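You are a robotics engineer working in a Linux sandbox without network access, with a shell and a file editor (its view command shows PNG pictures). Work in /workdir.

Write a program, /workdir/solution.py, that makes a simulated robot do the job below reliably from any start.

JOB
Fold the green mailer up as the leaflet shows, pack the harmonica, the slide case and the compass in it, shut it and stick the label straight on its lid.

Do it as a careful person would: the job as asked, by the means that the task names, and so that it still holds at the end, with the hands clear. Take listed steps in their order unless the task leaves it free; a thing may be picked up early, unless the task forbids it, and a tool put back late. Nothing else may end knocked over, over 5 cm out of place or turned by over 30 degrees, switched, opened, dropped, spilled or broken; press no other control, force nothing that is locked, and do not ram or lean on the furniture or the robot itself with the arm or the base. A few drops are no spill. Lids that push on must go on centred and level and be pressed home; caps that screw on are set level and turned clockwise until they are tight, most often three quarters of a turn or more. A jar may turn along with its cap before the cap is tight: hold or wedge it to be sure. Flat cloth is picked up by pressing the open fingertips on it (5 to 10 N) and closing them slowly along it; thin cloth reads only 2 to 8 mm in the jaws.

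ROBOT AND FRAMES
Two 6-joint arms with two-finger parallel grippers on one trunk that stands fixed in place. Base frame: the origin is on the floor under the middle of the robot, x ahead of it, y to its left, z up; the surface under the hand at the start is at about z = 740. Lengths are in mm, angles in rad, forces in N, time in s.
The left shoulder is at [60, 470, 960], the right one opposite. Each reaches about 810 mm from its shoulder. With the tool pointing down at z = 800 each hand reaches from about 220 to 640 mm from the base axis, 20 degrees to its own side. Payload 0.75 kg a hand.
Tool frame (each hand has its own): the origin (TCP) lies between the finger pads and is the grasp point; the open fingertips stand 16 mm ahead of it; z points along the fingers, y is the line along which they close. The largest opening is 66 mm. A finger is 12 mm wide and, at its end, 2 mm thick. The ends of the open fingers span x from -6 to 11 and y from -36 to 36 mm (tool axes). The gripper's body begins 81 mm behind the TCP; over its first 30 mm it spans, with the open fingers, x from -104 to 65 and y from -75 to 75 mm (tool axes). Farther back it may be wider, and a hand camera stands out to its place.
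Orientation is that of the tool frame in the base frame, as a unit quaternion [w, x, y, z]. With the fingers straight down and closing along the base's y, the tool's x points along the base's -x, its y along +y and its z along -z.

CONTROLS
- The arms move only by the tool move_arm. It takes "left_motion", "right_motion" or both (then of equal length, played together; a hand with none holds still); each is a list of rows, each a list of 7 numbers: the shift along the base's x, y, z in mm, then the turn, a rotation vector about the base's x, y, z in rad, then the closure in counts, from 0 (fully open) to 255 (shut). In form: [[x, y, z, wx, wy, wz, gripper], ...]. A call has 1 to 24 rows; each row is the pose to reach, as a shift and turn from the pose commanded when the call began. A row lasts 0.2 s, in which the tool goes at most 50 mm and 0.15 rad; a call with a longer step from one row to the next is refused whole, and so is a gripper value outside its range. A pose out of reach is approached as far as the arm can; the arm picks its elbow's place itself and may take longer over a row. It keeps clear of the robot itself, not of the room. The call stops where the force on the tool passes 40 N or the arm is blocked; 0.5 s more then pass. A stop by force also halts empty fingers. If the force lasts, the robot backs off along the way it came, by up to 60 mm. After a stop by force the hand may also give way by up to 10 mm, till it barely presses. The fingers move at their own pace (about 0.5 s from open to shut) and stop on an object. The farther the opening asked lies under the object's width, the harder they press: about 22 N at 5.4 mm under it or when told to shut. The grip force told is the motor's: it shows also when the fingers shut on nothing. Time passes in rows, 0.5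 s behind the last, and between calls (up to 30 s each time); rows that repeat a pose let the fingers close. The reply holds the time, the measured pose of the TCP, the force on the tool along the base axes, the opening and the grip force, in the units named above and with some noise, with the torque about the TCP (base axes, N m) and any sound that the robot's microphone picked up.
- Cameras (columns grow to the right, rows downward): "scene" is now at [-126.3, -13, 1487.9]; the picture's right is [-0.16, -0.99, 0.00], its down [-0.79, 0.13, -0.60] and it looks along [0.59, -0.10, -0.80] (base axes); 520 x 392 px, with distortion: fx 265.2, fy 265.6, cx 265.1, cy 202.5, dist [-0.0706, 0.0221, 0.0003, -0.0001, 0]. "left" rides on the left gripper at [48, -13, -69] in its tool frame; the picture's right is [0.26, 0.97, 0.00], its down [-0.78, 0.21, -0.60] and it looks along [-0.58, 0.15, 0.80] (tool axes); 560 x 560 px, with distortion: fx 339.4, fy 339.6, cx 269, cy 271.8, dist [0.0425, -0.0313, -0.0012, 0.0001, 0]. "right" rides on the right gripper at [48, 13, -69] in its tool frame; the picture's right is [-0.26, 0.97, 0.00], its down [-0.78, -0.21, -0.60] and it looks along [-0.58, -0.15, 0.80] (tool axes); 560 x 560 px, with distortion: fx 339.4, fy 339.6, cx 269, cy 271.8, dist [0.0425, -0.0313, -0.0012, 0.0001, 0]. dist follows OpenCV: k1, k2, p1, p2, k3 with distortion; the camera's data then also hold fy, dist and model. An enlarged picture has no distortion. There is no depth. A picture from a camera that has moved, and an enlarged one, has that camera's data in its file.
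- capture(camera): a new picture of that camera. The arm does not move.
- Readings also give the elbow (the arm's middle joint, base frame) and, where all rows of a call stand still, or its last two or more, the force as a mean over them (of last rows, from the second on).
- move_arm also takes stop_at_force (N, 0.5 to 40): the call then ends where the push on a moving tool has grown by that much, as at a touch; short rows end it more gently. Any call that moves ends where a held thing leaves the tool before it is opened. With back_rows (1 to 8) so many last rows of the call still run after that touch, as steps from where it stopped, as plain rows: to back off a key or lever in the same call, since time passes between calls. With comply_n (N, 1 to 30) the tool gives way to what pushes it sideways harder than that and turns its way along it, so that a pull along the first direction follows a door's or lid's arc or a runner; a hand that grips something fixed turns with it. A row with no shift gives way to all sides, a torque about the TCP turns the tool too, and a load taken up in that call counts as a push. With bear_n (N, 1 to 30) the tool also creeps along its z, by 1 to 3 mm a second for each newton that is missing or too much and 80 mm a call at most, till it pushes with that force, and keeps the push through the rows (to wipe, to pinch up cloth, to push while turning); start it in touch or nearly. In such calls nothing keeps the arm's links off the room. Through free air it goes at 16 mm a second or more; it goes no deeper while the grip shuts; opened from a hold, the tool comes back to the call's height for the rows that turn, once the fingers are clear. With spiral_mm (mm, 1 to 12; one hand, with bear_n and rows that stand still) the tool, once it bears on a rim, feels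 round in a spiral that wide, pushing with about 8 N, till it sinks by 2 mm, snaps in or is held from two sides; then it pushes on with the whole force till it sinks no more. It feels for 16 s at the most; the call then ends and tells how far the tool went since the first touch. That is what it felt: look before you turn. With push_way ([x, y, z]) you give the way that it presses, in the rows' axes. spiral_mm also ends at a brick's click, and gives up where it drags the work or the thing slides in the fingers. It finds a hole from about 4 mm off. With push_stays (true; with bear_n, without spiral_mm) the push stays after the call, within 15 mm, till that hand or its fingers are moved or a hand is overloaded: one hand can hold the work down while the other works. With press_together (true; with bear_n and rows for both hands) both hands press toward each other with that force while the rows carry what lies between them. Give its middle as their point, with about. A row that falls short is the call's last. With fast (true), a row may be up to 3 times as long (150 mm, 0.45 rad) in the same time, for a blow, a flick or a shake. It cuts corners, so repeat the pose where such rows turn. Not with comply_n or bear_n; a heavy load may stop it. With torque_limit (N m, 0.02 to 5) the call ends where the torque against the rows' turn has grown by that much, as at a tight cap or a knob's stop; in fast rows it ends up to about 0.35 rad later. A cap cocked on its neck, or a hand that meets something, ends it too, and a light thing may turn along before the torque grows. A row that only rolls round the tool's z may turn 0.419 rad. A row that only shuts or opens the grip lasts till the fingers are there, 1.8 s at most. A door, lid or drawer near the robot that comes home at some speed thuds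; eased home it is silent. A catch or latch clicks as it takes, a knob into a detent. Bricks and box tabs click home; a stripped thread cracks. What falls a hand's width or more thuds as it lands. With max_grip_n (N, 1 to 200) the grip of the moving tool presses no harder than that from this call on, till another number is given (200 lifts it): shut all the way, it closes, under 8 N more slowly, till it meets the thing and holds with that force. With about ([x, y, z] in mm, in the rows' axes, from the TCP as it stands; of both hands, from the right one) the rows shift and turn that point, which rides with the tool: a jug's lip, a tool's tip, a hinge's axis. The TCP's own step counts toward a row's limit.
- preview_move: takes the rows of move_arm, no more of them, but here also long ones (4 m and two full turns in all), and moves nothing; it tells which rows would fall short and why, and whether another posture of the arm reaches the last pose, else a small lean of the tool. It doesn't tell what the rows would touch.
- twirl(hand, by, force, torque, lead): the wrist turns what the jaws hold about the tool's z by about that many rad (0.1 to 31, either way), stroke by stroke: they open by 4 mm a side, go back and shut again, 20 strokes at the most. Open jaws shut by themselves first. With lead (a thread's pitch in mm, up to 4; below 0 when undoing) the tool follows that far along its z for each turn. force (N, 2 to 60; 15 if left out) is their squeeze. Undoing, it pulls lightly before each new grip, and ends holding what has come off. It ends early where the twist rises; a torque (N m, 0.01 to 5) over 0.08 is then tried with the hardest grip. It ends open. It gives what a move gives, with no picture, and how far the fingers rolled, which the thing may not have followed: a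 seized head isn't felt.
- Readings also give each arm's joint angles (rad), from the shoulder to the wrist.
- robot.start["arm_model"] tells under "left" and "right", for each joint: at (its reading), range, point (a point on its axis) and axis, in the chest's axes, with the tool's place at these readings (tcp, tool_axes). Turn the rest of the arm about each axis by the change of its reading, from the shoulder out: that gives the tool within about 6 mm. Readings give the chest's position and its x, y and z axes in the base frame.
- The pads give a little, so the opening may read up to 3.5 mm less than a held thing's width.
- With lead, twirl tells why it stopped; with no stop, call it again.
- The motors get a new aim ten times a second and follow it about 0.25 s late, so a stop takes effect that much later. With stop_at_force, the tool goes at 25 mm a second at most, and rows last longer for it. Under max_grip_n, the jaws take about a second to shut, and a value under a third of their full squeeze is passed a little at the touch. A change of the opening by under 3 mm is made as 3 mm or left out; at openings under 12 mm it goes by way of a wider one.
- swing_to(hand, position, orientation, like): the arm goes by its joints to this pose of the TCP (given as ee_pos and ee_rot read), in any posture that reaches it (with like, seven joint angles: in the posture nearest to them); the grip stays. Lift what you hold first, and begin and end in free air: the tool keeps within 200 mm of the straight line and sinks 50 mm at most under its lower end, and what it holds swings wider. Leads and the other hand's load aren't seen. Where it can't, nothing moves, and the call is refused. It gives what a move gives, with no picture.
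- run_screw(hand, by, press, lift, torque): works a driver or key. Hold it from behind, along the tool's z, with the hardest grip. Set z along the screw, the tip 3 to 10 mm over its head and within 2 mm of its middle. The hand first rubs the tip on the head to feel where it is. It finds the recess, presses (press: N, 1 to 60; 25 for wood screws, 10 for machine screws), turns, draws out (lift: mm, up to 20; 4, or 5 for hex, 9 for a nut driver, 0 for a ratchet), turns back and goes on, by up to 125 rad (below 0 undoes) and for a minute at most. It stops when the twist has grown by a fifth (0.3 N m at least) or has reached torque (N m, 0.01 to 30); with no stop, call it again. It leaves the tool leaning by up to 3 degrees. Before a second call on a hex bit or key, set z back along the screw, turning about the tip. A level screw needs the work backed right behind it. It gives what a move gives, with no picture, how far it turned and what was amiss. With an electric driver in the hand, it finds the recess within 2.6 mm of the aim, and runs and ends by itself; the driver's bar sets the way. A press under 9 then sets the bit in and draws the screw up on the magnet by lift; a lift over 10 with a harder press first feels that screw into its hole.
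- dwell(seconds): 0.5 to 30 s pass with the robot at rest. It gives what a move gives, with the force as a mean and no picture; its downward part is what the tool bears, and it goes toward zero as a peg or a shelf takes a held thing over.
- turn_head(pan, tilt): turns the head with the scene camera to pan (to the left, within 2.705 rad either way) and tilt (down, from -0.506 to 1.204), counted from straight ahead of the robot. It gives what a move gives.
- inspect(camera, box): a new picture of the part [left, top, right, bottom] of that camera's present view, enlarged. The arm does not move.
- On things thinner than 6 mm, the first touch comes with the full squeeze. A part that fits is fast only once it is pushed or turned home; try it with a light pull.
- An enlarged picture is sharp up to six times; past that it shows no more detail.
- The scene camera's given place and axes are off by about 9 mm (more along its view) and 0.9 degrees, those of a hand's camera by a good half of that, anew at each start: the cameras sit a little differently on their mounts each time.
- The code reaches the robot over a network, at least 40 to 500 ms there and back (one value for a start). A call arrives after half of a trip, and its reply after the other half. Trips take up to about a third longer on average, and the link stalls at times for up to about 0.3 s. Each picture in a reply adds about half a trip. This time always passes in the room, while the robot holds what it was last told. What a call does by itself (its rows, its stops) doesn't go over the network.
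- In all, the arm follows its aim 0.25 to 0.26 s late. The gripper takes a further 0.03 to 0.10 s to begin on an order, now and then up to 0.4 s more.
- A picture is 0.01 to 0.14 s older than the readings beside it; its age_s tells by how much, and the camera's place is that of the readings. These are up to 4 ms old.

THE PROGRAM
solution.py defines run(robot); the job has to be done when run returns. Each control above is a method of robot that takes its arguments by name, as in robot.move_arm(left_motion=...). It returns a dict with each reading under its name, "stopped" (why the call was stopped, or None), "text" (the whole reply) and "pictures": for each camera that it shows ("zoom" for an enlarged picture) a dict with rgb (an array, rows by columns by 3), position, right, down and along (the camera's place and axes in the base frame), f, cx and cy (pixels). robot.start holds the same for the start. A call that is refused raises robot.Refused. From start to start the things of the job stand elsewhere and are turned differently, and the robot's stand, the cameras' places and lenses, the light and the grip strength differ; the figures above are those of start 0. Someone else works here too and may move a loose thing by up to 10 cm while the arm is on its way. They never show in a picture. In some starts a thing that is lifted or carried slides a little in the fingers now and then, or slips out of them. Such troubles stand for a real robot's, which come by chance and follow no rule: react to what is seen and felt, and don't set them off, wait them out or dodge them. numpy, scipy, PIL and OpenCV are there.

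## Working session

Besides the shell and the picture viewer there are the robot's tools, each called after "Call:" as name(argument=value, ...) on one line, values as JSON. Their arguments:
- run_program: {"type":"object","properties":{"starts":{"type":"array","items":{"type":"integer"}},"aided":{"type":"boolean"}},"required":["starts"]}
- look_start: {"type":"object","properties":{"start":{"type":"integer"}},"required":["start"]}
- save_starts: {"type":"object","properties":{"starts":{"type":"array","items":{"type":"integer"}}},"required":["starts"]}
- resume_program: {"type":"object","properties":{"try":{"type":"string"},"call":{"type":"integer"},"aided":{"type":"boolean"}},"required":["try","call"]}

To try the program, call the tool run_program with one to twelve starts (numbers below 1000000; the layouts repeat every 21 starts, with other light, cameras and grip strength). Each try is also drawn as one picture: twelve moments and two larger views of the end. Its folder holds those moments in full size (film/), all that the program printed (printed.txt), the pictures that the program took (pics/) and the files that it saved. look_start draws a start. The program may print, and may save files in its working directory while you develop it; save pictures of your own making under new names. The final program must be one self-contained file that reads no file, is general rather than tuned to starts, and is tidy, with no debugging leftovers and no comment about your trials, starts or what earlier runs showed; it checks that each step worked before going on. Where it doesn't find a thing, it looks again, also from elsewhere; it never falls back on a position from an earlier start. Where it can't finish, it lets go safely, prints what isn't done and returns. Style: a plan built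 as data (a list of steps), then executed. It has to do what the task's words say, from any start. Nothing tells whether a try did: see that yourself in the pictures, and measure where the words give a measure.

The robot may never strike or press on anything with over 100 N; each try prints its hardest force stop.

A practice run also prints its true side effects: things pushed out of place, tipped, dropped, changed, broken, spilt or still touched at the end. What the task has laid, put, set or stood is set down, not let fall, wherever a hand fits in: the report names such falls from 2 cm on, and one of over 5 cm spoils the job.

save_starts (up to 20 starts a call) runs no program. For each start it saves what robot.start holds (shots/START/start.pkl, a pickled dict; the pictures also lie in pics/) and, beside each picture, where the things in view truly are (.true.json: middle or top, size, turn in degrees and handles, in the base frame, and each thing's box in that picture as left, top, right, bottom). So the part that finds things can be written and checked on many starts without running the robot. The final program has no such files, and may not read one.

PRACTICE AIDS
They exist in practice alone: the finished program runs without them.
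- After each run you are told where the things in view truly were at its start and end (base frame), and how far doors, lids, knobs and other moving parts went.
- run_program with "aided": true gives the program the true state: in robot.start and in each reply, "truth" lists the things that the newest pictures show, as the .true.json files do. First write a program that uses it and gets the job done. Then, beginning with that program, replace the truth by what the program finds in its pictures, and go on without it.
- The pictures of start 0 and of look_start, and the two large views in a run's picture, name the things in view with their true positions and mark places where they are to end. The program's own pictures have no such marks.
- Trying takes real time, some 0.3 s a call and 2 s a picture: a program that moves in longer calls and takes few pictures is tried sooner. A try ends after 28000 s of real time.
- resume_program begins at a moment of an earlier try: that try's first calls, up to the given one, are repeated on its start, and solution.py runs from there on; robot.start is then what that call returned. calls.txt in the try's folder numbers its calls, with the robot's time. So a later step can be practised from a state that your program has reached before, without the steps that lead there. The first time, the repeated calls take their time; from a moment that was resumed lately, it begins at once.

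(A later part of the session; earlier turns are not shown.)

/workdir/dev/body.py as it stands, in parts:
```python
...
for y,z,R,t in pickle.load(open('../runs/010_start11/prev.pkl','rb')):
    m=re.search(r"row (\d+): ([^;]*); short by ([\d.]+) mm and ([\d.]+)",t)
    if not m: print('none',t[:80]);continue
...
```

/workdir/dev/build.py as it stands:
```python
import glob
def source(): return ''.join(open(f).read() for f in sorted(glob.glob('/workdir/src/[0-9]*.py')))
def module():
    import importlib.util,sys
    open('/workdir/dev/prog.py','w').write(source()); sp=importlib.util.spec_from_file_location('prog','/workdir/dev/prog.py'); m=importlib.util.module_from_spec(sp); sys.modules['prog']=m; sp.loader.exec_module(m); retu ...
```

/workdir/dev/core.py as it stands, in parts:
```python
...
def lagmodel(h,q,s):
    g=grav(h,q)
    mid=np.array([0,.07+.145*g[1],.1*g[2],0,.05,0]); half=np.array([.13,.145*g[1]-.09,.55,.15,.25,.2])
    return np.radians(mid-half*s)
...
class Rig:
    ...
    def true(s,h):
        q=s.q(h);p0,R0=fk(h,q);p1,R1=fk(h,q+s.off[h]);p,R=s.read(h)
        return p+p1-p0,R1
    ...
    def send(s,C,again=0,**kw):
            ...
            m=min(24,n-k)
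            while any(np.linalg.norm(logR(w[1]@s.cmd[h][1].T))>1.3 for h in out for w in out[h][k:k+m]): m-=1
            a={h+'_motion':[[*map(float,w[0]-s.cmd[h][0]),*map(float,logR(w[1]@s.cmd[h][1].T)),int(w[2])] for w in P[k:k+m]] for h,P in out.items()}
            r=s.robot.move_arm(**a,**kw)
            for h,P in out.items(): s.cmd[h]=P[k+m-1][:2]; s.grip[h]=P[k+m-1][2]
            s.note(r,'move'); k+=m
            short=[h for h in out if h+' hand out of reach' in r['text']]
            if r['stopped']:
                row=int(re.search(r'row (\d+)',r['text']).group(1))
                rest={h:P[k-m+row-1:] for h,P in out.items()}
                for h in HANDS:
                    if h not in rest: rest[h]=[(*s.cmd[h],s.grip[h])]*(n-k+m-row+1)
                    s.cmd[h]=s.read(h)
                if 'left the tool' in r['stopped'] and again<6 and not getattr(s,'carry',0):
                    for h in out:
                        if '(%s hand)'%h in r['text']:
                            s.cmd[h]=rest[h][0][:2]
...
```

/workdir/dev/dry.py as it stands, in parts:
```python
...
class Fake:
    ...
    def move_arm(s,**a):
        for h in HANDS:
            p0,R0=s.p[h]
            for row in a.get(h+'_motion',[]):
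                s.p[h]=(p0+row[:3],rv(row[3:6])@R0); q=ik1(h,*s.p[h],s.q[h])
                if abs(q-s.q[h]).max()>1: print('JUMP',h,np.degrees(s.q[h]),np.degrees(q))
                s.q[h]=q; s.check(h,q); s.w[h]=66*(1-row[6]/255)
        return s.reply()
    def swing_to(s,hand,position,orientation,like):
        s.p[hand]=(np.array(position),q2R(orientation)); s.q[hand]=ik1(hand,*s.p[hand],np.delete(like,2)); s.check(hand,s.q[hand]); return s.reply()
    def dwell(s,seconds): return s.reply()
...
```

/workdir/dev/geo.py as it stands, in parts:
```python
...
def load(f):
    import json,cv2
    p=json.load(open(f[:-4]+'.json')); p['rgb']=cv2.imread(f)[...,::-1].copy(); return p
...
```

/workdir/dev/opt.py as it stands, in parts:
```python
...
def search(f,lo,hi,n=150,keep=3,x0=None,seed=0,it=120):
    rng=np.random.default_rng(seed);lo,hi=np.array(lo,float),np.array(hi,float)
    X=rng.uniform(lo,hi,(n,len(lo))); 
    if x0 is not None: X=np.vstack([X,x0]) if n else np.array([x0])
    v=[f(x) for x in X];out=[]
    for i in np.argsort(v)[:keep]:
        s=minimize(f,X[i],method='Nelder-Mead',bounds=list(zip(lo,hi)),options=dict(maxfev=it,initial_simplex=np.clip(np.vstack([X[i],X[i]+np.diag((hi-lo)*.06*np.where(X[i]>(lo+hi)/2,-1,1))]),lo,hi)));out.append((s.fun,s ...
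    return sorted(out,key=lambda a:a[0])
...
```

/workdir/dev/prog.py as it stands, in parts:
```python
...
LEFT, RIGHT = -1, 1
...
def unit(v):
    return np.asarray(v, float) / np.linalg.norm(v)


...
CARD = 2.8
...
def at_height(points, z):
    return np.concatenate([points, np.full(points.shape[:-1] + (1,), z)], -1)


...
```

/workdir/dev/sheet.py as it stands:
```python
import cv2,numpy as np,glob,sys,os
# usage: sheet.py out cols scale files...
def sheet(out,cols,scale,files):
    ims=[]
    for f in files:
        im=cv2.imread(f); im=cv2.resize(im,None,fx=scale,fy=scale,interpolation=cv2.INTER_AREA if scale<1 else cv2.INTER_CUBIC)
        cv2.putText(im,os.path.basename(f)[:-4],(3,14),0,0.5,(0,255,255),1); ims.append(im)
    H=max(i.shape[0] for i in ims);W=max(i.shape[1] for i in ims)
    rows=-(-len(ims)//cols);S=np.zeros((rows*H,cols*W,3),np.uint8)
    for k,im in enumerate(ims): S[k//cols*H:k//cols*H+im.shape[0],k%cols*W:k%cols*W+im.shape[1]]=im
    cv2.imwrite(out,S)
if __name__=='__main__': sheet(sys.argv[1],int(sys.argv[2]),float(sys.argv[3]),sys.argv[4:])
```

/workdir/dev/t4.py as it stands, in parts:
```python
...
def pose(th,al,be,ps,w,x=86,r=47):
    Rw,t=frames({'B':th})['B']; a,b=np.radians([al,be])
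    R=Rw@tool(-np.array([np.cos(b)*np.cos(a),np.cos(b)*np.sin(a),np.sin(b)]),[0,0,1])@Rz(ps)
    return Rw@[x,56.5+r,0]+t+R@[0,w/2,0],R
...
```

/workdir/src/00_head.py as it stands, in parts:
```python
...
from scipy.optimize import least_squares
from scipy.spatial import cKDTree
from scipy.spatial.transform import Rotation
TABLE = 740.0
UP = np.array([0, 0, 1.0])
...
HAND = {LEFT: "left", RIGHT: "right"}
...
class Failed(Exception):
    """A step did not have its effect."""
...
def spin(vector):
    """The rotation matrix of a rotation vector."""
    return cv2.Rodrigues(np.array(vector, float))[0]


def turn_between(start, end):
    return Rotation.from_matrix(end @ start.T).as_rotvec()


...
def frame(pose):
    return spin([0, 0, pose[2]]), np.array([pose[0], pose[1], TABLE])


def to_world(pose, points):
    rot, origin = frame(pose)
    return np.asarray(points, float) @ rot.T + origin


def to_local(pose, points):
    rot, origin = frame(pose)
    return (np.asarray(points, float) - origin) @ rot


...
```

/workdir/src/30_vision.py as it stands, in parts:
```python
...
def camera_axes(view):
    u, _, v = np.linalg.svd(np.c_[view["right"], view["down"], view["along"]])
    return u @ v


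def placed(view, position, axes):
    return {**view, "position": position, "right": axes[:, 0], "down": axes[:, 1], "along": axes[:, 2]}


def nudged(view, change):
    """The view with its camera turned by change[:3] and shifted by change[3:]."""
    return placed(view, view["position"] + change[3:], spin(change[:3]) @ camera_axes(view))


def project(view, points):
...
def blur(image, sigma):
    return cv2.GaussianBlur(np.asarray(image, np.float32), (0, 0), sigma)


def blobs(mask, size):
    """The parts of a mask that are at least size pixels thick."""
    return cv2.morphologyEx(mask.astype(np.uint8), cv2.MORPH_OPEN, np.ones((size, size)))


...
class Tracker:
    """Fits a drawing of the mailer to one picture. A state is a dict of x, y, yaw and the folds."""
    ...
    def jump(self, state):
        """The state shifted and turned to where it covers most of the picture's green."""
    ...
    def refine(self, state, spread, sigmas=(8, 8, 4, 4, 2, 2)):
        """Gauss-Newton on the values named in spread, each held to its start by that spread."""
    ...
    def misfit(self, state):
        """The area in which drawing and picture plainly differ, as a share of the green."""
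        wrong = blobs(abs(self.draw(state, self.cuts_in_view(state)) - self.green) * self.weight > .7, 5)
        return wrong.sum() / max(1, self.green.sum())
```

```bash
cd /workdir; python3 - <<'E'
import pickle,glob,re,collections
C=collections.Counter(); S=collections.Counter()
for f in sorted(glob.glob('runs/*/log.pkl')):
    try: L=pickle.load(open(f,'rb'))
    except Exception as e: continue
    for e in L:
        if not isinstance(e,dict) or e.get('tag') not in('move','swing','dwell'): continue
        for l in e['text'].split('\n'):
            if l and not l.startswith(('time','left_','right_','chest','head','left joints','right joints')): C[re.sub(r'-?\d+(\.\d+)?','#',l)[:260]]+=1
        if e.get('stopped'): S[re.sub(r'-?\d+(\.\d+)?','#',e['stopped'])[:200]]+=1
for k,v in C.most_common(): print(v,k)
print(S)
print([k for k in e if k not in('state',)])
E
python3 - <<'E'
import json,glob
for s in range(20):
    d=json.load(open(sorted(glob.glob('/workdir/shots/%d/pics/*scene.true.json'%s))[0]))
    print(s,[(t['name'],t['centre'],t.get('size'),t.get('yaw')) for t in d['things'] if 'mailer' not in t['name'] and t['name'] not in('harmonica','slide case','compass','label','keepsake board')])
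E
```

```text
36 stops so far: #, the hardest at # N
12 stopped in row # (right hand): the held thing left the tool; the commanded pose is now the measured one
8 right hand out of reach, approached as far as the arm can: row # (row #: the arm would meet the robot's body; short by # mm and # rad)
3 right hand out of reach, approached as far as the arm can: row # (row #: joint # at its end (# is at the shoulder); short by # mm and # rad)
3 heard: click, click
2 stopped in row # (right hand): the force on the tool passed its limit at # N (the readings are from after the stop); the commanded pose is now the measured one
1 right hand out of reach, approached as far as the arm can: row # (row #: the arm can't take that pose from this posture; short by # mm and # rad)
1 stops so far: #
1 stopped in row # (left hand): the arm was blocked (hand on the other arm); the commanded pose is now the measured one
1 stopped in row # (left hand): the held thing left the tool; the commanded pose is now the measured one
Counter({'stopped in row # (right hand): the held thing left the tool; the commanded pose is now the measured one': 12, 'stopped in row # (right hand): the force on the tool passed its limit at # N (the readings are from after the stop); the commanded pose is now the measured one': 2, 'stopped in row # (left hand): the arm was blocked (hand on the other arm); the commanded pose is now the measured one': 1, 'stopped in row # (left hand): the held thing left the tool; the commanded pose is now the measured one': 1})
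['stopped', 'text', 'time', 'left_ee_pos', 'left_ee_rot', 'left_ft_force', 'left_moment', 'left_width', 'left_grasp_force', 'left_joint angles', 'left_elbow', 'right_ee_pos', 'right_ee_rot', 'right_ft_force', 'right_moment', 'right_width', 'right_grasp_force', 'right_joint angles', 'right_elbow', 'chest position', 'chest axes', 'head pan, tilt', 'truth', 'taken', '2.99 times; it has an f, cx and cy of its own', "left joints allow a turn about the tool's z of", "right joints allow a turn about the tool's z of", '3.41 times; it has an f, cx and cy of its own', 'pictures', 'left_mean force', 'right_mean force', '5.39 times; it has an f, cx and cy of its own', 'tag', 'cmd', 'goal', 'n', 'tip', '5.81 times; it has an f, cx and cy of its own', '3.74 times; it has an f, cx and cy of its own', '4.17 times; it has an f, cx and cy of its own', 'cam', '4.20 times; it has an f, cx and cy of its own', '4.19 times; it has an f, cx and cy of its own', 'stopped in row 9 (right hand)', 'stopped in row 3 (right hand)', 'heard', '9.44 times; it has an f, cx and cy of its own', '14.39 times; it has an f, cx and cy of its own', '14.61 times; it has an f, cx and cy of its own', '4.18 times; it has an f, cx and cy of its own', 'stopped in row 5 (left hand)', '4.13 times; it has an f, cx and cy of its own', '4.22 times; it has an f, cx and cy of its own', '2.49 times; it has an f, cx and cy of its own', '4.23 times; it has an f, cx and cy of its own', 'stopped in row 2 (right hand)', '4.14 times; it has an f, cx and cy of its own', '7.80 times; it has an f, cx and cy of its own', '6.38 times; it has an f, cx and cy of its own', '4.28 times; it has an f, cx and cy of its own', '6.40 times; it has an f, cx and cy of its own', '4.27 times; it has an f, cx and cy of its own', '8.51 times; it has an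 f, cx and cy of its own']
0 []
1 []
2 []
3 []
4 []
5 []
6 []
7 []
8 []
9 []
10 []
11 []
12 []
13 []
14 []
15 []
16 []
17 []
18 []
19 []
```

```bash
cd /workdir; python3 dev/sheet.py pics/a.png 3 1 shots/{0,3,5,8,11,14}/pics/000_scene.png; cat dev/tv2.py dev/data.py
```

```text
from tv import *
rng=np.random.default_rng(0); E={}; bad=[]
for d in D[::3]:
    if d['run']<'032' or d['tilt']>1 or len(d['fresh'])<8: continue
    v=view(d)
    if v['f']>1500: continue
    T=P.Tracker(v); s0=truth(d)
    sp={'x':10,'y':10,'yaw':5,**{k:5 for k in s0 if k not in P.POSE},'lid':2,'flap':2}
    s=dict(s0)
    for k in sp: s[k]+=rng.normal()*sp[k]*.6
    s=T.refine(s,sp)
    for k in s: E.setdefault(k,[]).append(s[k]-s0[k])
    if max(abs(s['x']-s0['x']),abs(s['y']-s0['y']))>2.5 or T.misfit(s)>.03: bad.append((d['run'][:3],d['n'],round(s['x']-s0['x']),round(s['y']-s0['y']),round(T.misfit(s),2)))
for k,e in E.items(): print(k,'med %.1f p90 %.1f max %.1f'%(np.median(e),np.percentile(np.abs(e),90),np.abs(e).max()))
print(len(e),bad)
"""zoom pictures of old runs with camera and truth"""
from core import *
AB={'front wall':'F','back wall':'B','left front ear':'lfe','right front ear':'rfe','left back ear':'lbe','right back ear':'rbe','left outer wall':'lo','left wall top':'lt','left inner wall':'li','right outer wall':'ro','right wall top':'rt','right inner wall':'ri','lid':'L','left lid wing':'lw','right lid wing':'rw','tuck flap':'T'}
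def zooms(run):
    L=[e for e in pickle.load(open('/workdir/runs/%s/log.pkl'%run,'rb')) if e['tag']=='zoom scene' and 'state' in e]
    F=sorted(glob.glob('/workdir/runs/%s/pics/*_zoom.png'%run))[-len(L):]; out=[]
    for e,f in zip(L,F):
        T=e['state']['T']; t=T['green mailer']; g=Rig.__new__(Rig); g.__dict__.update(e['state']); g.r=e
        out.append(dict(run=run,n=e['n'],file=f,cam=e['cam'],A={v:T[k]['now'] for k,v in AB.items() if k in T},fresh=[v for k,v in AB.items() if k in T and T[k]['n']==e['n']],box=np.r_[t['centre'][:2],np.radians(t['yaw'])]+g.shift,tilt=t['tilt'],q={h:g.q(h)+g.off[h] for h in HANDS},w={h:e[h+'_width'] for h in HANDS}))
    return out
if __name__=='__main__':
    D=[]
    for r in sorted(os.listdir('/workdir/runs')):
        if r>='027' and os.path.exists('/workdir/runs/%s/log.pkl'%r):
            try: D+=zooms(r)
            except Exception as e: print(r,repr(e)[:60])
    pickle.dump(D,open('/workdir/dev/zooms.pkl','wb')); print(len(D))
    from collections import Counter; print(Counter(d['run'][:3] for d in D))
```

View /workdir/pics/a.png

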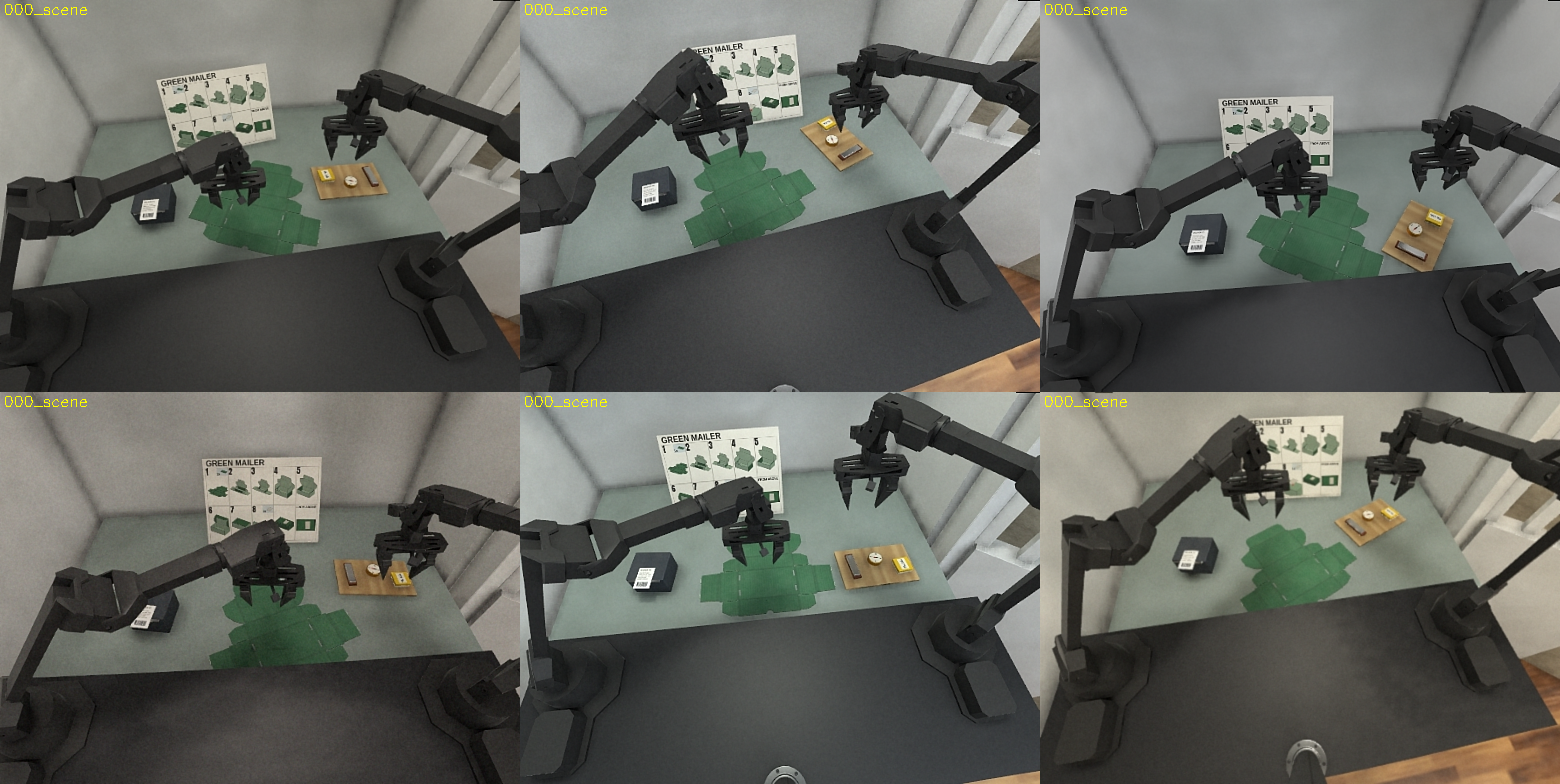

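```bash
cd /workdir; cat > src/20_arms.py <<'E'
# ---------------------------------------------------------------- the arms

TIP = np.array([2.5, 0, 16.0])
LINKS = np.array([[0, 0, 0], [59.55, 0, 300], [0, 0, 200], [0, 0, 100], [0, 0, 104.7], [0, 0, 95]])
JOINT_ENDS = np.array([[-3.05, -1.815, .035, -3.05, -1.83, -3.05], [3.05, 1.222, 3.1, 3.05, 2.199, 3.05]])
JOINT_STIFFNESS = np.array([100, 265, 227, 60, 210, 60.0])
DOWN = np.diag([-1.0, 1, -1])
OPEN = 66
Order = namedtuple("Order", "tcp axes width")


class Aim(namedtuple("Aim", "tip axes width force", defaults=(None, (0, 0, 0)))):
    """A pose of the fingertips, the opening (None keeps it) and the force to push with."""

    def shifted(self, by):
        return self._replace(tip=np.add(self.tip, by))

    def backed(self, by):
        return self.shifted(-by * self.axes[:, 2])

    def opened(self, width):
        return self._replace(width=width)

    def pushing(self, force):
        return self._replace(force=np.multiply(force, 1.0))

    def mirrored(self, side):
        """An aim that is given for the mailer's right side, for this side."""
        flip = np.array([side, 1, 1])
        return Aim(flip * self.tip, flip[:, None] * self.axes * [1, side, 1], self.width, flip * self.force)

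    def based(self, pose):
        rot = frame(pose)[0]
        return Aim(to_world(pose, self.tip), rot @ self.axes, self.width, rot @ self.force)

    def seen_from(self, pose):
        rot = frame(pose)[0]
        return Aim(to_local(pose, self.tip), rot.T @ self.axes, self.width, rot.T @ self.force)


def shoulder(side):
    return np.array([60, -470 * side, 960.0])


def forward(side, joints):
    """TCP, tool axes, and each joint's point and axis. The joints may be a stack of postures."""
    rot, point, pivots, axes = np.eye(3), shoulder(side) + 0 * joints[..., :3], [], []
    for k, link in enumerate(LINKS):
        axis = np.array([0, 0, side] if k in (0, 3, 5) else [0, 1, 0])
        rot = rot @ Rotation.from_rotvec(joints[..., k, None] * axis).as_matrix()
        pivots.append(point)
        axes.append(rot @ axis)
        point = point + rot @ link
    return point, rot, np.stack(pivots, -2), np.stack(axes, -2)


def postures(side, aim):
    """The joints that reach an aim, with the wrist bent down and with it bent up."""
    wrist = aim.tip - aim.axes @ (TIP + [0, 0, 200]) - shoulder(side)
    upper, fore = np.hypot(59.55, 300), 300
    bend = (wrist @ wrist - upper ** 2 - fore ** 2) / (2 * upper * fore)
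    if bend > 1:
        raise Failed("a place is out of reach")
    bend, crank, swivel = np.arccos(bend), np.arctan2(59.55, 300), np.arctan2(wrist[1], wrist[0])
    lift = (np.arctan2(np.hypot(*wrist[:2]), wrist[2])
            - np.arctan2(fore * np.sin(bend), upper + fore * np.cos(bend)))
    forearm = spin([0, 0, swivel]) @ spin([0, lift + bend, 0])
    a, b, c = Rotation.from_matrix(forearm.T @ aim.axes).as_euler("ZYZ")
    return [np.array([swivel, lift - crank, bend + crank, *angles]) * [side, 1, 1, side, 1, side]
            for angles in ((a, b, c), (a - np.copysign(np.pi, a), -b, c - np.copysign(np.pi, c)))]


def freedom(side, aims, bent_up=False):
    """How many degrees the joints keep from their ends and from a straight wrist at these aims."""
    try:
        joints = np.array([postures(side, aim)[bent_up] for aim in aims])
    except Failed:
        return -90
    return np.degrees(min((joints - JOINT_ENDS[0]).min(), (JOINT_ENDS[1] - joints).min(),
                          abs(joints[:, 4]).min(), joints[:, 2].min() - .45))


def joint_lag(side, joints, heading):
    """How far weight and friction leave the joints off their command when they head that way."""
    _, axes, pivots, joint_axes = forward(side, joints)
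    centres = np.vstack([.3 * pivots[1] + .7 * pivots[2], (pivots[2:5] + pivots[3:]) / 2,
                         pivots[5] + axes @ [-12, 0, -5]])
    weights = np.outer([.79, .32, .41, .115, .85], -9.81e-3 * UP)
    upper, fore = (joint_axes[k] @ np.cross(centres[k - 1:] - pivots[k], weights[k - 1:]).sum(0) for k in (1, 2))
    sag = np.array([0, .07 + .145 * upper, .1 * fore, 0, .05, 0])
    friction = np.array([.13, .145 * upper - .09, .55, .15, .25, .2])
    return np.radians(sag - friction * heading)


def tip_slopes(side, joints):
    """How the fingertips shift with each joint, a row each."""
    tcp, axes, pivots, joint_axes = forward(side, joints)
    return np.cross(joint_axes, tcp + axes @ TIP - pivots)


class Arm:
    """One arm: its readings, the errors in them, and what it was last told."""

    def __init__(self, side, reading):
        self.side = side
        self.offsets, self.mount = np.zeros(6), np.zeros(6)
        self.read(reading)
        self.rest()

    def read(self, reading):
        name = HAND[self.side]
        self.joints = np.delete(reading[name + "_joint angles"], 2)
        self.width = reading[name + "_width"]

    def true_aim(self):
        tcp, axes = forward(self.side, self.joints + self.offsets)[:2]
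        return Aim(tcp + axes @ TIP, axes, self.width)

    def rest(self):
        self.aim = self.true_aim()
        self.planned, self.heading, self.trim = self.joints, np.zeros(6), np.zeros(6)
        self.order = self.command(self.width)

    def command(self, width):
        joints = self.planned - joint_lag(self.side, self.planned, self.heading) + self.trim
        return Order(*forward(self.side, joints)[:2], width)

    def head_for(self, aim):
        """The command under which the soft joints bring the fingertips to the aim and push there."""
        joints = min(postures(self.side, aim), key=lambda q: abs(q - self.planned).sum()) - self.offsets
        joints += tip_slopes(self.side, joints) @ aim.force / 1000 / JOINT_STIFFNESS
        self.heading = np.clip(self.heading + (joints - self.planned) / np.radians(.08), -1, 1)
        self.aim, self.planned, self.trim = aim, joints, .9 * self.trim
        return self.command(aim.width)

    def correct(self, error):
        """The command that takes this error out of the fingertips' place."""
        slopes = tip_slopes(self.side, self.joints)[:3]
        for k, change in enumerate(-np.linalg.solve(slopes @ slopes.T + 400 * np.eye(3), slopes @ error)):
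            if abs(change) * np.linalg.norm(slopes[k]) < .4:
                continue
            goes_on = self.heading[k] * np.sign(change) > .9
            self.trim[k] = change + (self.trim[k] if goes_on else self.joints[k] - self.planned[k])
            self.heading[k] = np.sign(change)
        return self.command(self.aim.width)


def between(start, end, share):
    """The aim or command part of the way from one to another."""
    return type(start)(*[spin(share * turn_between(a, b)) @ a if np.ndim(a) == 2 else a + share * np.subtract(b, a)
                         for a, b in zip(start, end)])


def in_rows(start, ends, step, turn):
    """Rows that lead all hands through the ends, in steps of at most that length, turn and 3 N."""
    rows = []
    for end in ends:
        sizes = [np.linalg.norm(turn_between(start[s].axes, e.axes)) / turn for s, e in end.items()]
        sizes += [np.linalg.norm(np.subtract(a, b)) / most for s in end
                  for a, b, most in zip(start[s][::3], end[s][::3], (step, 3))]
        count = max(1, int(np.ceil(max(sizes) - 1e-6)))
        rows += [{s: between(start[s], end[s], (k + 1) / count) for s in end} for k in range(count)]
        start = end
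    return rows


class Rig:
    """Both arms, moved by aims in the base frame."""

    def __init__(self, robot):
        self.robot = robot
        self.arms = {side: Arm(side, robot.start) for side in HAND}
        self.hold_still()

    def read(self, reply):
        for arm in self.arms.values():
            arm.read(reply)
        return reply

    def wait(self, seconds):
        self.read(self.robot.dwell(seconds=seconds))

    def set_order(self, arm):
        x, y, z, w = Rotation.from_matrix(arm.order.axes).as_quat()
        return self.read(self.robot.swing_to(hand=HAND[arm.side], position=arm.order.tcp.tolist(),
                                             orientation=np.array([w, x, y, z]).tolist(),
                                             like=np.insert(arm.planned, 2, 0).tolist()))

    def hold_still(self):
        """Command both hands to where they stand, which gives rows a known origin again."""
        for arm in self.arms.values():
            width = arm.order.width
            arm.rest()
            arm.aim, arm.order = arm.aim.opened(width), arm.order._replace(width=width)
            self.set_order(arm)

    def swing(self, side, joints):
        """Go by the joints, through free air, to these true joint angles."""
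        arm = self.arms[side]
        arm.planned, arm.trim = joints - arm.offsets, np.zeros(6)
        arm.heading = np.sign(arm.planned - arm.joints)
        tcp, axes = forward(side, joints)[:2]
        arm.aim, arm.order = Aim(tcp + axes @ TIP, axes, arm.order.width), arm.command(arm.order.width)
        stopped = self.set_order(arm)["stopped"]
        if stopped:
            self.hold_still()
            raise Failed(stopped)

    def send(self, rows, options):
        motions = {HAND[side] + "_motion": [
            [*(row[side].tcp - arm.order.tcp).tolist(), *turn_between(arm.order.axes, row[side].axes).tolist(),
             int(round(255 * (1 - np.clip(row[side].width / OPEN, 0, 1))))] for row in rows]
            for side, arm in self.arms.items() if side in rows[0]}
        reply = self.read(self.robot.move_arm(**motions, **options))
        for side, order in rows[-1].items():
            self.arms[side].order = order
        return reply

    def play(self, rows, **options):
        """Send rows of commands and return the replies' text. Card that slides off a finger stops
        a call; the rows then go on."""
        said, stops = "", 0
        while rows:
            orders = {side: arm.order for side, arm in self.arms.items()}
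            rows = in_rows(orders, rows, 46, .125)
            far = [k for k, row in enumerate(rows)
                   if any(np.linalg.norm(turn_between(orders[s].axes, row[s].axes)) > 1.3 for s in row)]
            count = min(24, len(rows), *far)
            reply = self.send(rows[:count], options)
            said += reply["text"]
            short = re.search(r"short by ([\d.]+) mm", reply["text"])
            if reply["stopped"] or short:
                plans = {side: dict(vars(arm)) for side, arm in self.arms.items()}
                self.hold_still()
                stops += 1
                harmless = "left the tool" in reply["stopped"] if reply["stopped"] else float(short[1]) < 5
                if stops > 6 or not harmless:
                    raise Failed(reply["stopped"] or "a place is out of reach")
                for side, arm in self.arms.items():
                    vars(arm).update({key: plans[side][key] for key in ("aim", "planned", "heading", "trim")})
                if reply["stopped"]:
                    count = int(re.search(r"row (\d+)", reply["stopped"])[1]) - 1
                rows = [{**orders, **row} for row in rows]
            rows = rows[count:]
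        return said

    def move(self, ways, step=25, turn=.11, hold=0, **options):
        """Lead hands along equally long lists of aims, at step mm and turn rad a row at most."""
        start = {side: self.arms[side].aim for side in ways}
        ends, last = [], start
        for aims in zip(*ways.values()):
            last = {s: a.opened(last[s].width if a.width is None else a.width) for s, a in zip(ways, aims)}
            ends.append(last)
        rows = in_rows(start, ends + ends[-1:] * hold, step, turn)
        return self.play([{s: self.arms[s].head_for(aim) for s, aim in row.items()} for row in rows], **options)

    def settle(self, side):
        """Bring the fingertips to within a millimetre of their aim in free air."""
        arm = self.arms[side]
        for _ in range(3):
            error = arm.true_aim().tip - arm.aim.tip
            if np.linalg.norm(error) < 1:
                break
            self.play([{side: arm.correct(error)}])


# ---------------------------------------------------------------- ways through free air

HAND_BALLS = np.array([(0, y, -93, 21) for y in range(-60, 61, 20)] + [(0, 0, z, 38) for z in range(-225, -120, 25)]
                      + [(-108, 0, -117, 29), (-85, 0, -117, 29), (-50, 0, -122, 20), (49, 0, -78, 25)])
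FINGER_BALLS = np.array([(2.5, 1, 11, 7), (2, 4, -2, 11), (1, 9, -20, 18), (0, 15, -45, 25), (0, 17, -68, 24)])
ROOMY = 25


def arm_balls(side, joints, width, load=()):
    """Centres and radii of balls that cover an arm and its load in a stack of postures."""
    tcp, axes, pivots, _ = forward(side, joints)
    fingers = (FINGER_BALLS + [0, width / 2, 0, 0])
    balls = np.vstack([HAND_BALLS, fingers, fingers * [1, -1, 1, 1], *load])
    shares = np.linspace(0, .85, 7)[:, None]
    forearm = pivots[:, None, 2] * (1 - shares) + pivots[:, None, 4] * shares
    return (np.hstack([tcp[:, None] + balls[:, :3] @ axes.transpose(0, 2, 1), forearm]),
            np.r_[balls[:, 3], np.full(len(shares), 40)])


class Router:
    """Finds joint postures that lead one arm clear of the table, the things, the trunk and the other arm."""

    def __init__(self, rig, side, obstacles, load=()):
        self.side, self.arm, self.load = side, rig.arms[side], load
        other = rig.arms[-side]
        centres, self.other_radii = arm_balls(-side, (other.joints + other.offsets)[None], other.width)
        self.other, self.tree = centres[0], cKDTree(obstacles)

    def room(self, joints):
        centres, radii = arm_balls(self.side, joints, self.arm.width, self.load)
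        x, z = centres[..., 0], centres[..., 2]
        gaps = [self.tree.query(centres, distance_upper_bound=80)[0], z - TABLE, np.maximum(x - 165, z - 870),
                (np.linalg.norm(centres[:, :, None] - self.other, axis=-1) - self.other_radii).min(-1)]
        return (np.min(gaps, 0) - radii).min(1)

    def leg_cost(self, start, end):
        length = np.linalg.norm((end - start) * [1, 1, 1, .4, .5, .3])
        room = self.room(np.linspace(start, end, int(length / .03) + 2))
        return .1 + length + (np.maximum(0, ROOMY - room) ** 2).sum() / 400 + 30 * (room.min() < 0)

    def stops_near(self, joints):
        tcp, axes = forward(self.side, joints)[:2]
        aim, out = Aim(tcp + axes @ TIP, axes), np.array([0, -self.side, 0])
        for by in (70 * UP, 150 * UP, -80 * axes[:, 2], 60 * UP + 120 * out, 140 * UP + 200 * out):
            if freedom(self.side, [aim.shifted(by)], bool(joints[4] < 0)) > 2:
                yield postures(self.side, aim.shifted(by))[bool(joints[4] < 0)]

    def route(self, goal):
        start = self.arm.joints + self.arm.offsets
        if self.room(np.linspace(start, goal, 40)).min() > ROOMY:
            return [start, goal]
        stops = [start, goal, *self.stops_near(start), *self.stops_near(goal), postures(self.side, home(self.side))[0]]
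        costs = np.zeros((len(stops), len(stops)))
        for i, j in zip(*np.triu_indices(len(stops), 1)):
            costs[i, j] = self.leg_cost(stops[i], stops[j])
        before = dijkstra(costs, directed=False, indices=1, return_predecessors=True)[1]
        way = [0]
        while way[-1] != 1:
            way.append(before[way[-1]])
        return [stops[k] for k in way]


def home(side):
    return Aim(np.array([280, -430.0 * side, 1000]), DOWN)


E
sed -i 's/^from scipy.spatial import cKDTree/from scipy.sparse.csgraph import dijkstra\nfrom scipy.spatial import cKDTree/; /^HANDS = /d' src/00_head.py
python3 - <<'E'
import sys; sys.path.insert(0,'/workdir/dev')
import build,core,pickle,time,numpy as np
P=build.module()
for s in (0,5,11,17):
    st=pickle.load(open('/workdir/shots/%d/start.pkl'%s,'rb'))
    for side,h in P.HAND.items():
        q=np.delete(st[h+'_joint angles'],2); p,R=P.forward(side,q)[:2]
        print(s,h,(p-st[h+'_ee_pos']).round(1),np.degrees(P.turn_between(R,core.q2R(st[h+'_ee_rot']))).round(2),abs(P.postures(side,P.Aim(p+R@P.TIP,R))[0]-q).max().round(4),abs(P.postures(side,P.Aim(p+R@P.TIP,R))[1]-core.ik(h,p,R)[0][1]).max().round(4),abs(P.joint_lag(side,q,np.ones(6))-core.lagmodel(h,q,np.ones(6))).max())
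t=time.time()
for i in range(100): P.joint_lag(1,q,np.ones(6))
print((time.time()-t)*10,'ms')
E
```

```text
0 left [-0.3  0.1  0.2] [ 0.1 -0.1  0.1] 0.001 0.0 0.0
0 right [-0.2  0.1 -0.2] [ 0.  -0.1 -0.1] 0.001 0.0 0.0
5 left [-0.4 -0.1  0.6] [0.1 0.  0.1] 0.0015 6.2832 8.673617379884035e-19
5 right [ 0.1 -0.1  0.2] [-0.1  0.1 -0.1] 0.001 0.0 3.0357660829594124e-18
11 left [-0.  -0.4  0.3] [0.1 0.  0.1] 0.0009 0.0 8.673617379884035e-19
11 right [ 0.1 -0.  -0.1] [ 0.  -0.1 -0.1] 0.001 6.2832 2.168404344971009e-18
17 left [-0.6 -0.6  1.2] [0.1 0.1 0.1] 0.0018 0.0 0.0
17 right [ 0.2 -0.1 -0. ] [ 0.  -0.1 -0. ] 0.001 0.0 2.168404344971009e-18
0.18228769302368164 ms
```

```bash
cd /workdir; python3 - <<'E'
s=open('src/20_arms.py').read()
s=s.replace('''        self.width = reading[name + "_width"]

    def true_aim(self):
        tcp, axes = forward(self.side, self.joints + self.offsets)[:2]
        return Aim(tcp + axes @ TIP, axes, self.width)
''','''        self.tcp, self.width = np.array(reading[name + "_ee_pos"]), reading[name + "_width"]

    def true_aim(self):
        tcp, axes = forward(self.side, self.joints + self.offsets)[:2]
        return Aim(self.tcp + tcp - forward(self.side, self.joints)[0] + axes @ TIP, axes, self.width)
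''')
open('src/20_arms.py','w').write(s)
E
cat > src/35_calibration.py <<'E'
# ---------------------------------------------------------------- calibration on the flat blank

HALF_OUTLINE = (
    [(0, -104.5), (6, -106), (10, -110.5), (11, -115.3), (96, -115.3), (96, -113.8), (122.5, -111.8), (148, -97.8),
     (148, -63.5), (145, -60.5), (130, -60.5)],
    [(150, -58), (158, -58), (158, -54), (220.5, -51), (220.5, 51), (158, 54), (158, 58), (150, 58)],
    [(145, 60.5), (148, 63.5), (148, 97.8), (122.5, 111.8), (104, 113.2)],
    [(105, 123.5), (115, 133.5), (126, 147.5), (137, 164), (137, 201.5), (89, 218), (88.5, 225.5), (83, 226),
     (83, 254), (81, 263.5), (76, 271), (68.5, 276), (59, 278), (0, 278)])
Match = namedtuple("Match", "points pixels normals change")


def outline_samples():
    """Points along the flat blank's upper edge, and the outward normals there."""
    samples = []
    for run in HALF_OUTLINE:
        for a, b in zip(np.array(run), np.array(run[1:])):
            along, length = unit(b - a), np.linalg.norm(b - a)
            count = int((length - 3) / 4)
            for d in 1.5 + (np.arange(count) + .5) * (length - 3) / max(1, count):
                samples += [[(s * x, y) for x, y in (a + d * along, along[::-1] * [1, -1])] for s in HAND]
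    samples = np.array(samples)
    return at_height(samples[:, 0], CARD), at_height(samples[:, 1], 0)


def match_outline(view, pose, spread):
    """Find the blank's outline in a view, while correcting its camera by about spread (rad, mm)."""
    points, outward = outline_samples()
    world, beyond, further = (to_world(pose, points + d) for d in (0, outward / 2, np.cross(UP, outward) / 2))
    rgb = blur(view["rgb"], .7)
    green, light = rgb[..., 1] - (rgb[..., 0] + rgb[..., 2]) / 2, rgb.mean(-1)
    card = blur(green, .7) > .24 * (blur(light, .7) + 8)
    if card.sum() < 500:
        return None
    dark = cv2.dilate(blobs((light < .75 * np.median(light[card])) & ~card, 11), np.ones((11, 11)))
    change, each = np.zeros(6), np.arange(len(points))
    for reach in (60, 40, 25, 12, 6, 3, 3):
        camera = nudged(view, change)
        pixels = project(camera, world)
        normals = (project(camera, further) - pixels)[:, ::-1] * [1, -1]
        normals *= (np.sign(((project(camera, beyond) - pixels) * normals).sum(1))
                    / np.linalg.norm(normals, axis=1))[:, None]
        steps = np.arange(-reach - 2, reach + 2.1, .5)
        probes = (pixels[:, None] + steps[:, None] * normals[:, None]).transpose(2, 0, 1)[::-1]
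        levels = map_coordinates(green, probes, order=1, mode="nearest")
        drops = (levels[:, :-4] - levels[:, 4:]) * (map_coordinates(dark, probes, order=0, cval=1)[:, 2:-2] == 0)
        best = np.clip(np.argmax(drops * (1 - .3 * abs(steps[2:-2]) / reach), 1), 1, drops.shape[1] - 2)
        a, b, c = (drops[each, best + d] for d in (-1, 0, 1))
        found = steps[2:-2][best] + np.clip((a - c) / np.minimum(a - 2 * b + c, -1e-6), -2, 2) / 4
        good = (b > .2 * np.median(green[card])) & ((world - camera["position"]) @ camera["along"] > 20)
        good &= (pixels > 3).all(1) & (pixels < np.array(green.shape[::-1]) - 4).all(1)
        if good.sum() < 12:
            return None
        pixels = pixels + found[:, None] * normals

        def misses(c):
            return ((project(nudged(view, c), world[good]) - pixels[good]) * normals[good]).sum(1)

        def residuals(c):
            r = misses(c) / max(.5, reach / 8)
            return np.r_[np.sign(r) * np.sqrt(np.log1p(r * r)), c / np.repeat(spread, 3)]

        change = least_squares(residuals, change, x_scale=np.repeat([.01, 2], 3)).x
    if np.median(abs(misses(change))) > .6:
        return None
    kept = each[good][abs(misses(change)) < 1.5]
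    return Match(points[kept], pixels[kept], normals[kept], change)


def hand_view(side, joints, view, errors):
    """A hand's picture with its camera where the joints' offsets and the mount's errors put it."""
    (read_tcp, read_axes), (tcp, axes) = (forward(side, q)[:2] for q in (joints, joints + errors[:6]))
    return placed(view, tcp + axes @ (read_axes.T @ (view["position"] - read_tcp) + errors[9:]),
                  axes @ spin(errors[6:9]) @ read_axes.T @ camera_axes(view))


def solve_errors(rig, sightings, pose, first_pose):
    """Set both arms' errors to what fits all (side, joints, view, match) best; return the blank's pose."""
    spread = np.r_[np.radians([.5, .5, .7, 2.5, 2.5, 2.5]), [.008] * 3, [3] * 3]

    def residuals(x):
        errors = {LEFT: x[3:15], RIGHT: x[15:]}
        parts = [(x[:3] - first_pose) / [20, 20, .03], x[3:15] / spread, x[15:] / spread]
        for side, joints, view, match in sightings:
            pixels = project(hand_view(side, joints, view, errors[side]), to_world(x[:3], match.points))
            parts.append(((pixels - match.pixels) * match.normals).sum(1) * np.sqrt(20 / len(pixels)))
        return np.concatenate(parts)

    x = least_squares(residuals, np.r_[pose, rig.arms[LEFT].errors, rig.arms[RIGHT].errors],
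                      x_scale=np.r_[1, 1, .003, ([.003] * 9 + [1] * 3) * 2], max_nfev=8).x
    rig.arms[LEFT].errors, rig.arms[RIGHT].errors = x[3:15], x[15:]
    return x[:3]


E
python3 - <<'E'
s=open('/workdir/src/20_arms.py').read()
s=s.replace('''        self.offsets, self.mount = np.zeros(6), np.zeros(6)
        self.read(reading)
        self.rest()
''','''        self.errors = np.zeros(12)  # six joint offsets, then the turn and the shift of the camera's mount
        self.read(reading)
        self.rest()

    @property
    def offsets(self):
        return self.errors[:6]
''')
open('/workdir/src/20_arms.py','w').write(s)
E
cat > dev/tj.py <<'E'
import sys; sys.path.insert(0,'/workdir/dev')
import build,pickle,time,json,glob,numpy as np
P=build.module()
for s in range(20):
    st=pickle.load(open('/workdir/shots/%d/start.pkl'%s,'rb')); v=st['pictures']['scene']
    t=[t for t in json.load(open(sorted(glob.glob('/workdir/shots/%d/pics/*scene.true.json'%s))[0]))['things'] if t['name']=='green mailer'][0]
    t0=time.time(); T=P.Tracker(v); x={'x':350,'y':0,'yaw':-90}
    for k in range(2): x=T.jump(x)
    j=dict(x); x=T.refine(x,{'x':30,'y':30,'yaw':10},(4,4,2,2,1,1))
    print(s,[round(j[k]-w) for k,w in zip(P.POSE,[*t['centre'][:2],t['yaw']])],[round(x[k]-w,1) for k,w in zip(P.POSE,[*t['centre'][:2],t['yaw']])],round(T.misfit(x),2),round(time.time()-t0,1))
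E
python3 dev/tj.py
```

```text
0 [-6, 15, -1] [np.float64(1.1), np.float64(16.8), np.float64(-0.6)] 0.02 0.3
1 [9, 29, -1] [np.float64(7.8), np.float64(23.4), np.float64(1.1)] 0.01 0.3
2 [-19, 1, 1] [np.float64(-12.4), np.float64(-0.9), np.float64(0.3)] 0.01 0.3
3 [-17, 1, -2] [np.float64(-10.7), np.float64(-7.6), np.float64(-0.4)] 0.01 0.2
4 [22, -5, 1] [np.float64(23.5), np.float64(-9.4), np.float64(-0.2)] 0.01 0.4
5 [3, -9, -3] [np.float64(7.1), np.float64(-8.0), np.float64(-1.0)] 0.02 0.4
6 [38, 4, 2] [np.float64(29.2), np.float64(4.4), np.float64(0.1)] 0.02 0.3
7 [-7, 7, -1] [np.float64(-8.4), np.float64(6.5), np.float64(-0.4)] 0.02 0.3
8 [5, -8, 0] [np.float64(6.6), np.float64(-8.8), np.float64(0.1)] 0.02 0.2
9 [9, -2, -1] [np.float64(2.5), np.float64(2.2), np.float64(-0.5)] 0.01 0.2
10 [-2, 17, 0] [np.float64(-5.0), np.float64(16.1), np.float64(0.8)] 0.01 0.2
11 [10, 3, 0] [np.float64(5.9), np.float64(-1.9), np.float64(-0.5)] 0.02 0.2
12 [-2, -6, -2] [np.float64(-6.1), np.float64(-4.5), np.float64(-0.2)] 0.0 0.3
13 [19, 3, 1] [np.float64(12.5), np.float64(1.5), np.float64(0.5)] 0.01 0.4
14 [14, -1, 4] [np.float64(17.4), np.float64(2.8), np.float64(1.1)] 0.01 0.3
15 [-11, -15, -1] [np.float64(-11.3), np.float64(-9.1), np.float64(-0.9)] 0.0 0.2
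16 [15, -10, 1] [np.float64(9.7), np.float64(-1.9), np.float64(0.4)] 0.0 0.3
17 [-32, -14, 1] [np.float64(-31.2), np.float64(-7.0), np.float64(-0.3)] 0.01 0.2
18 [-4, 12, 2] [np.float64(0.9), np.float64(10.7), np.float64(0.3)] 0.01 0.3
19 [-4, 7, -3] [np.float64(-5.9), np.float64(2.6), np.float64(-0.2)] 0.01 0.2
```

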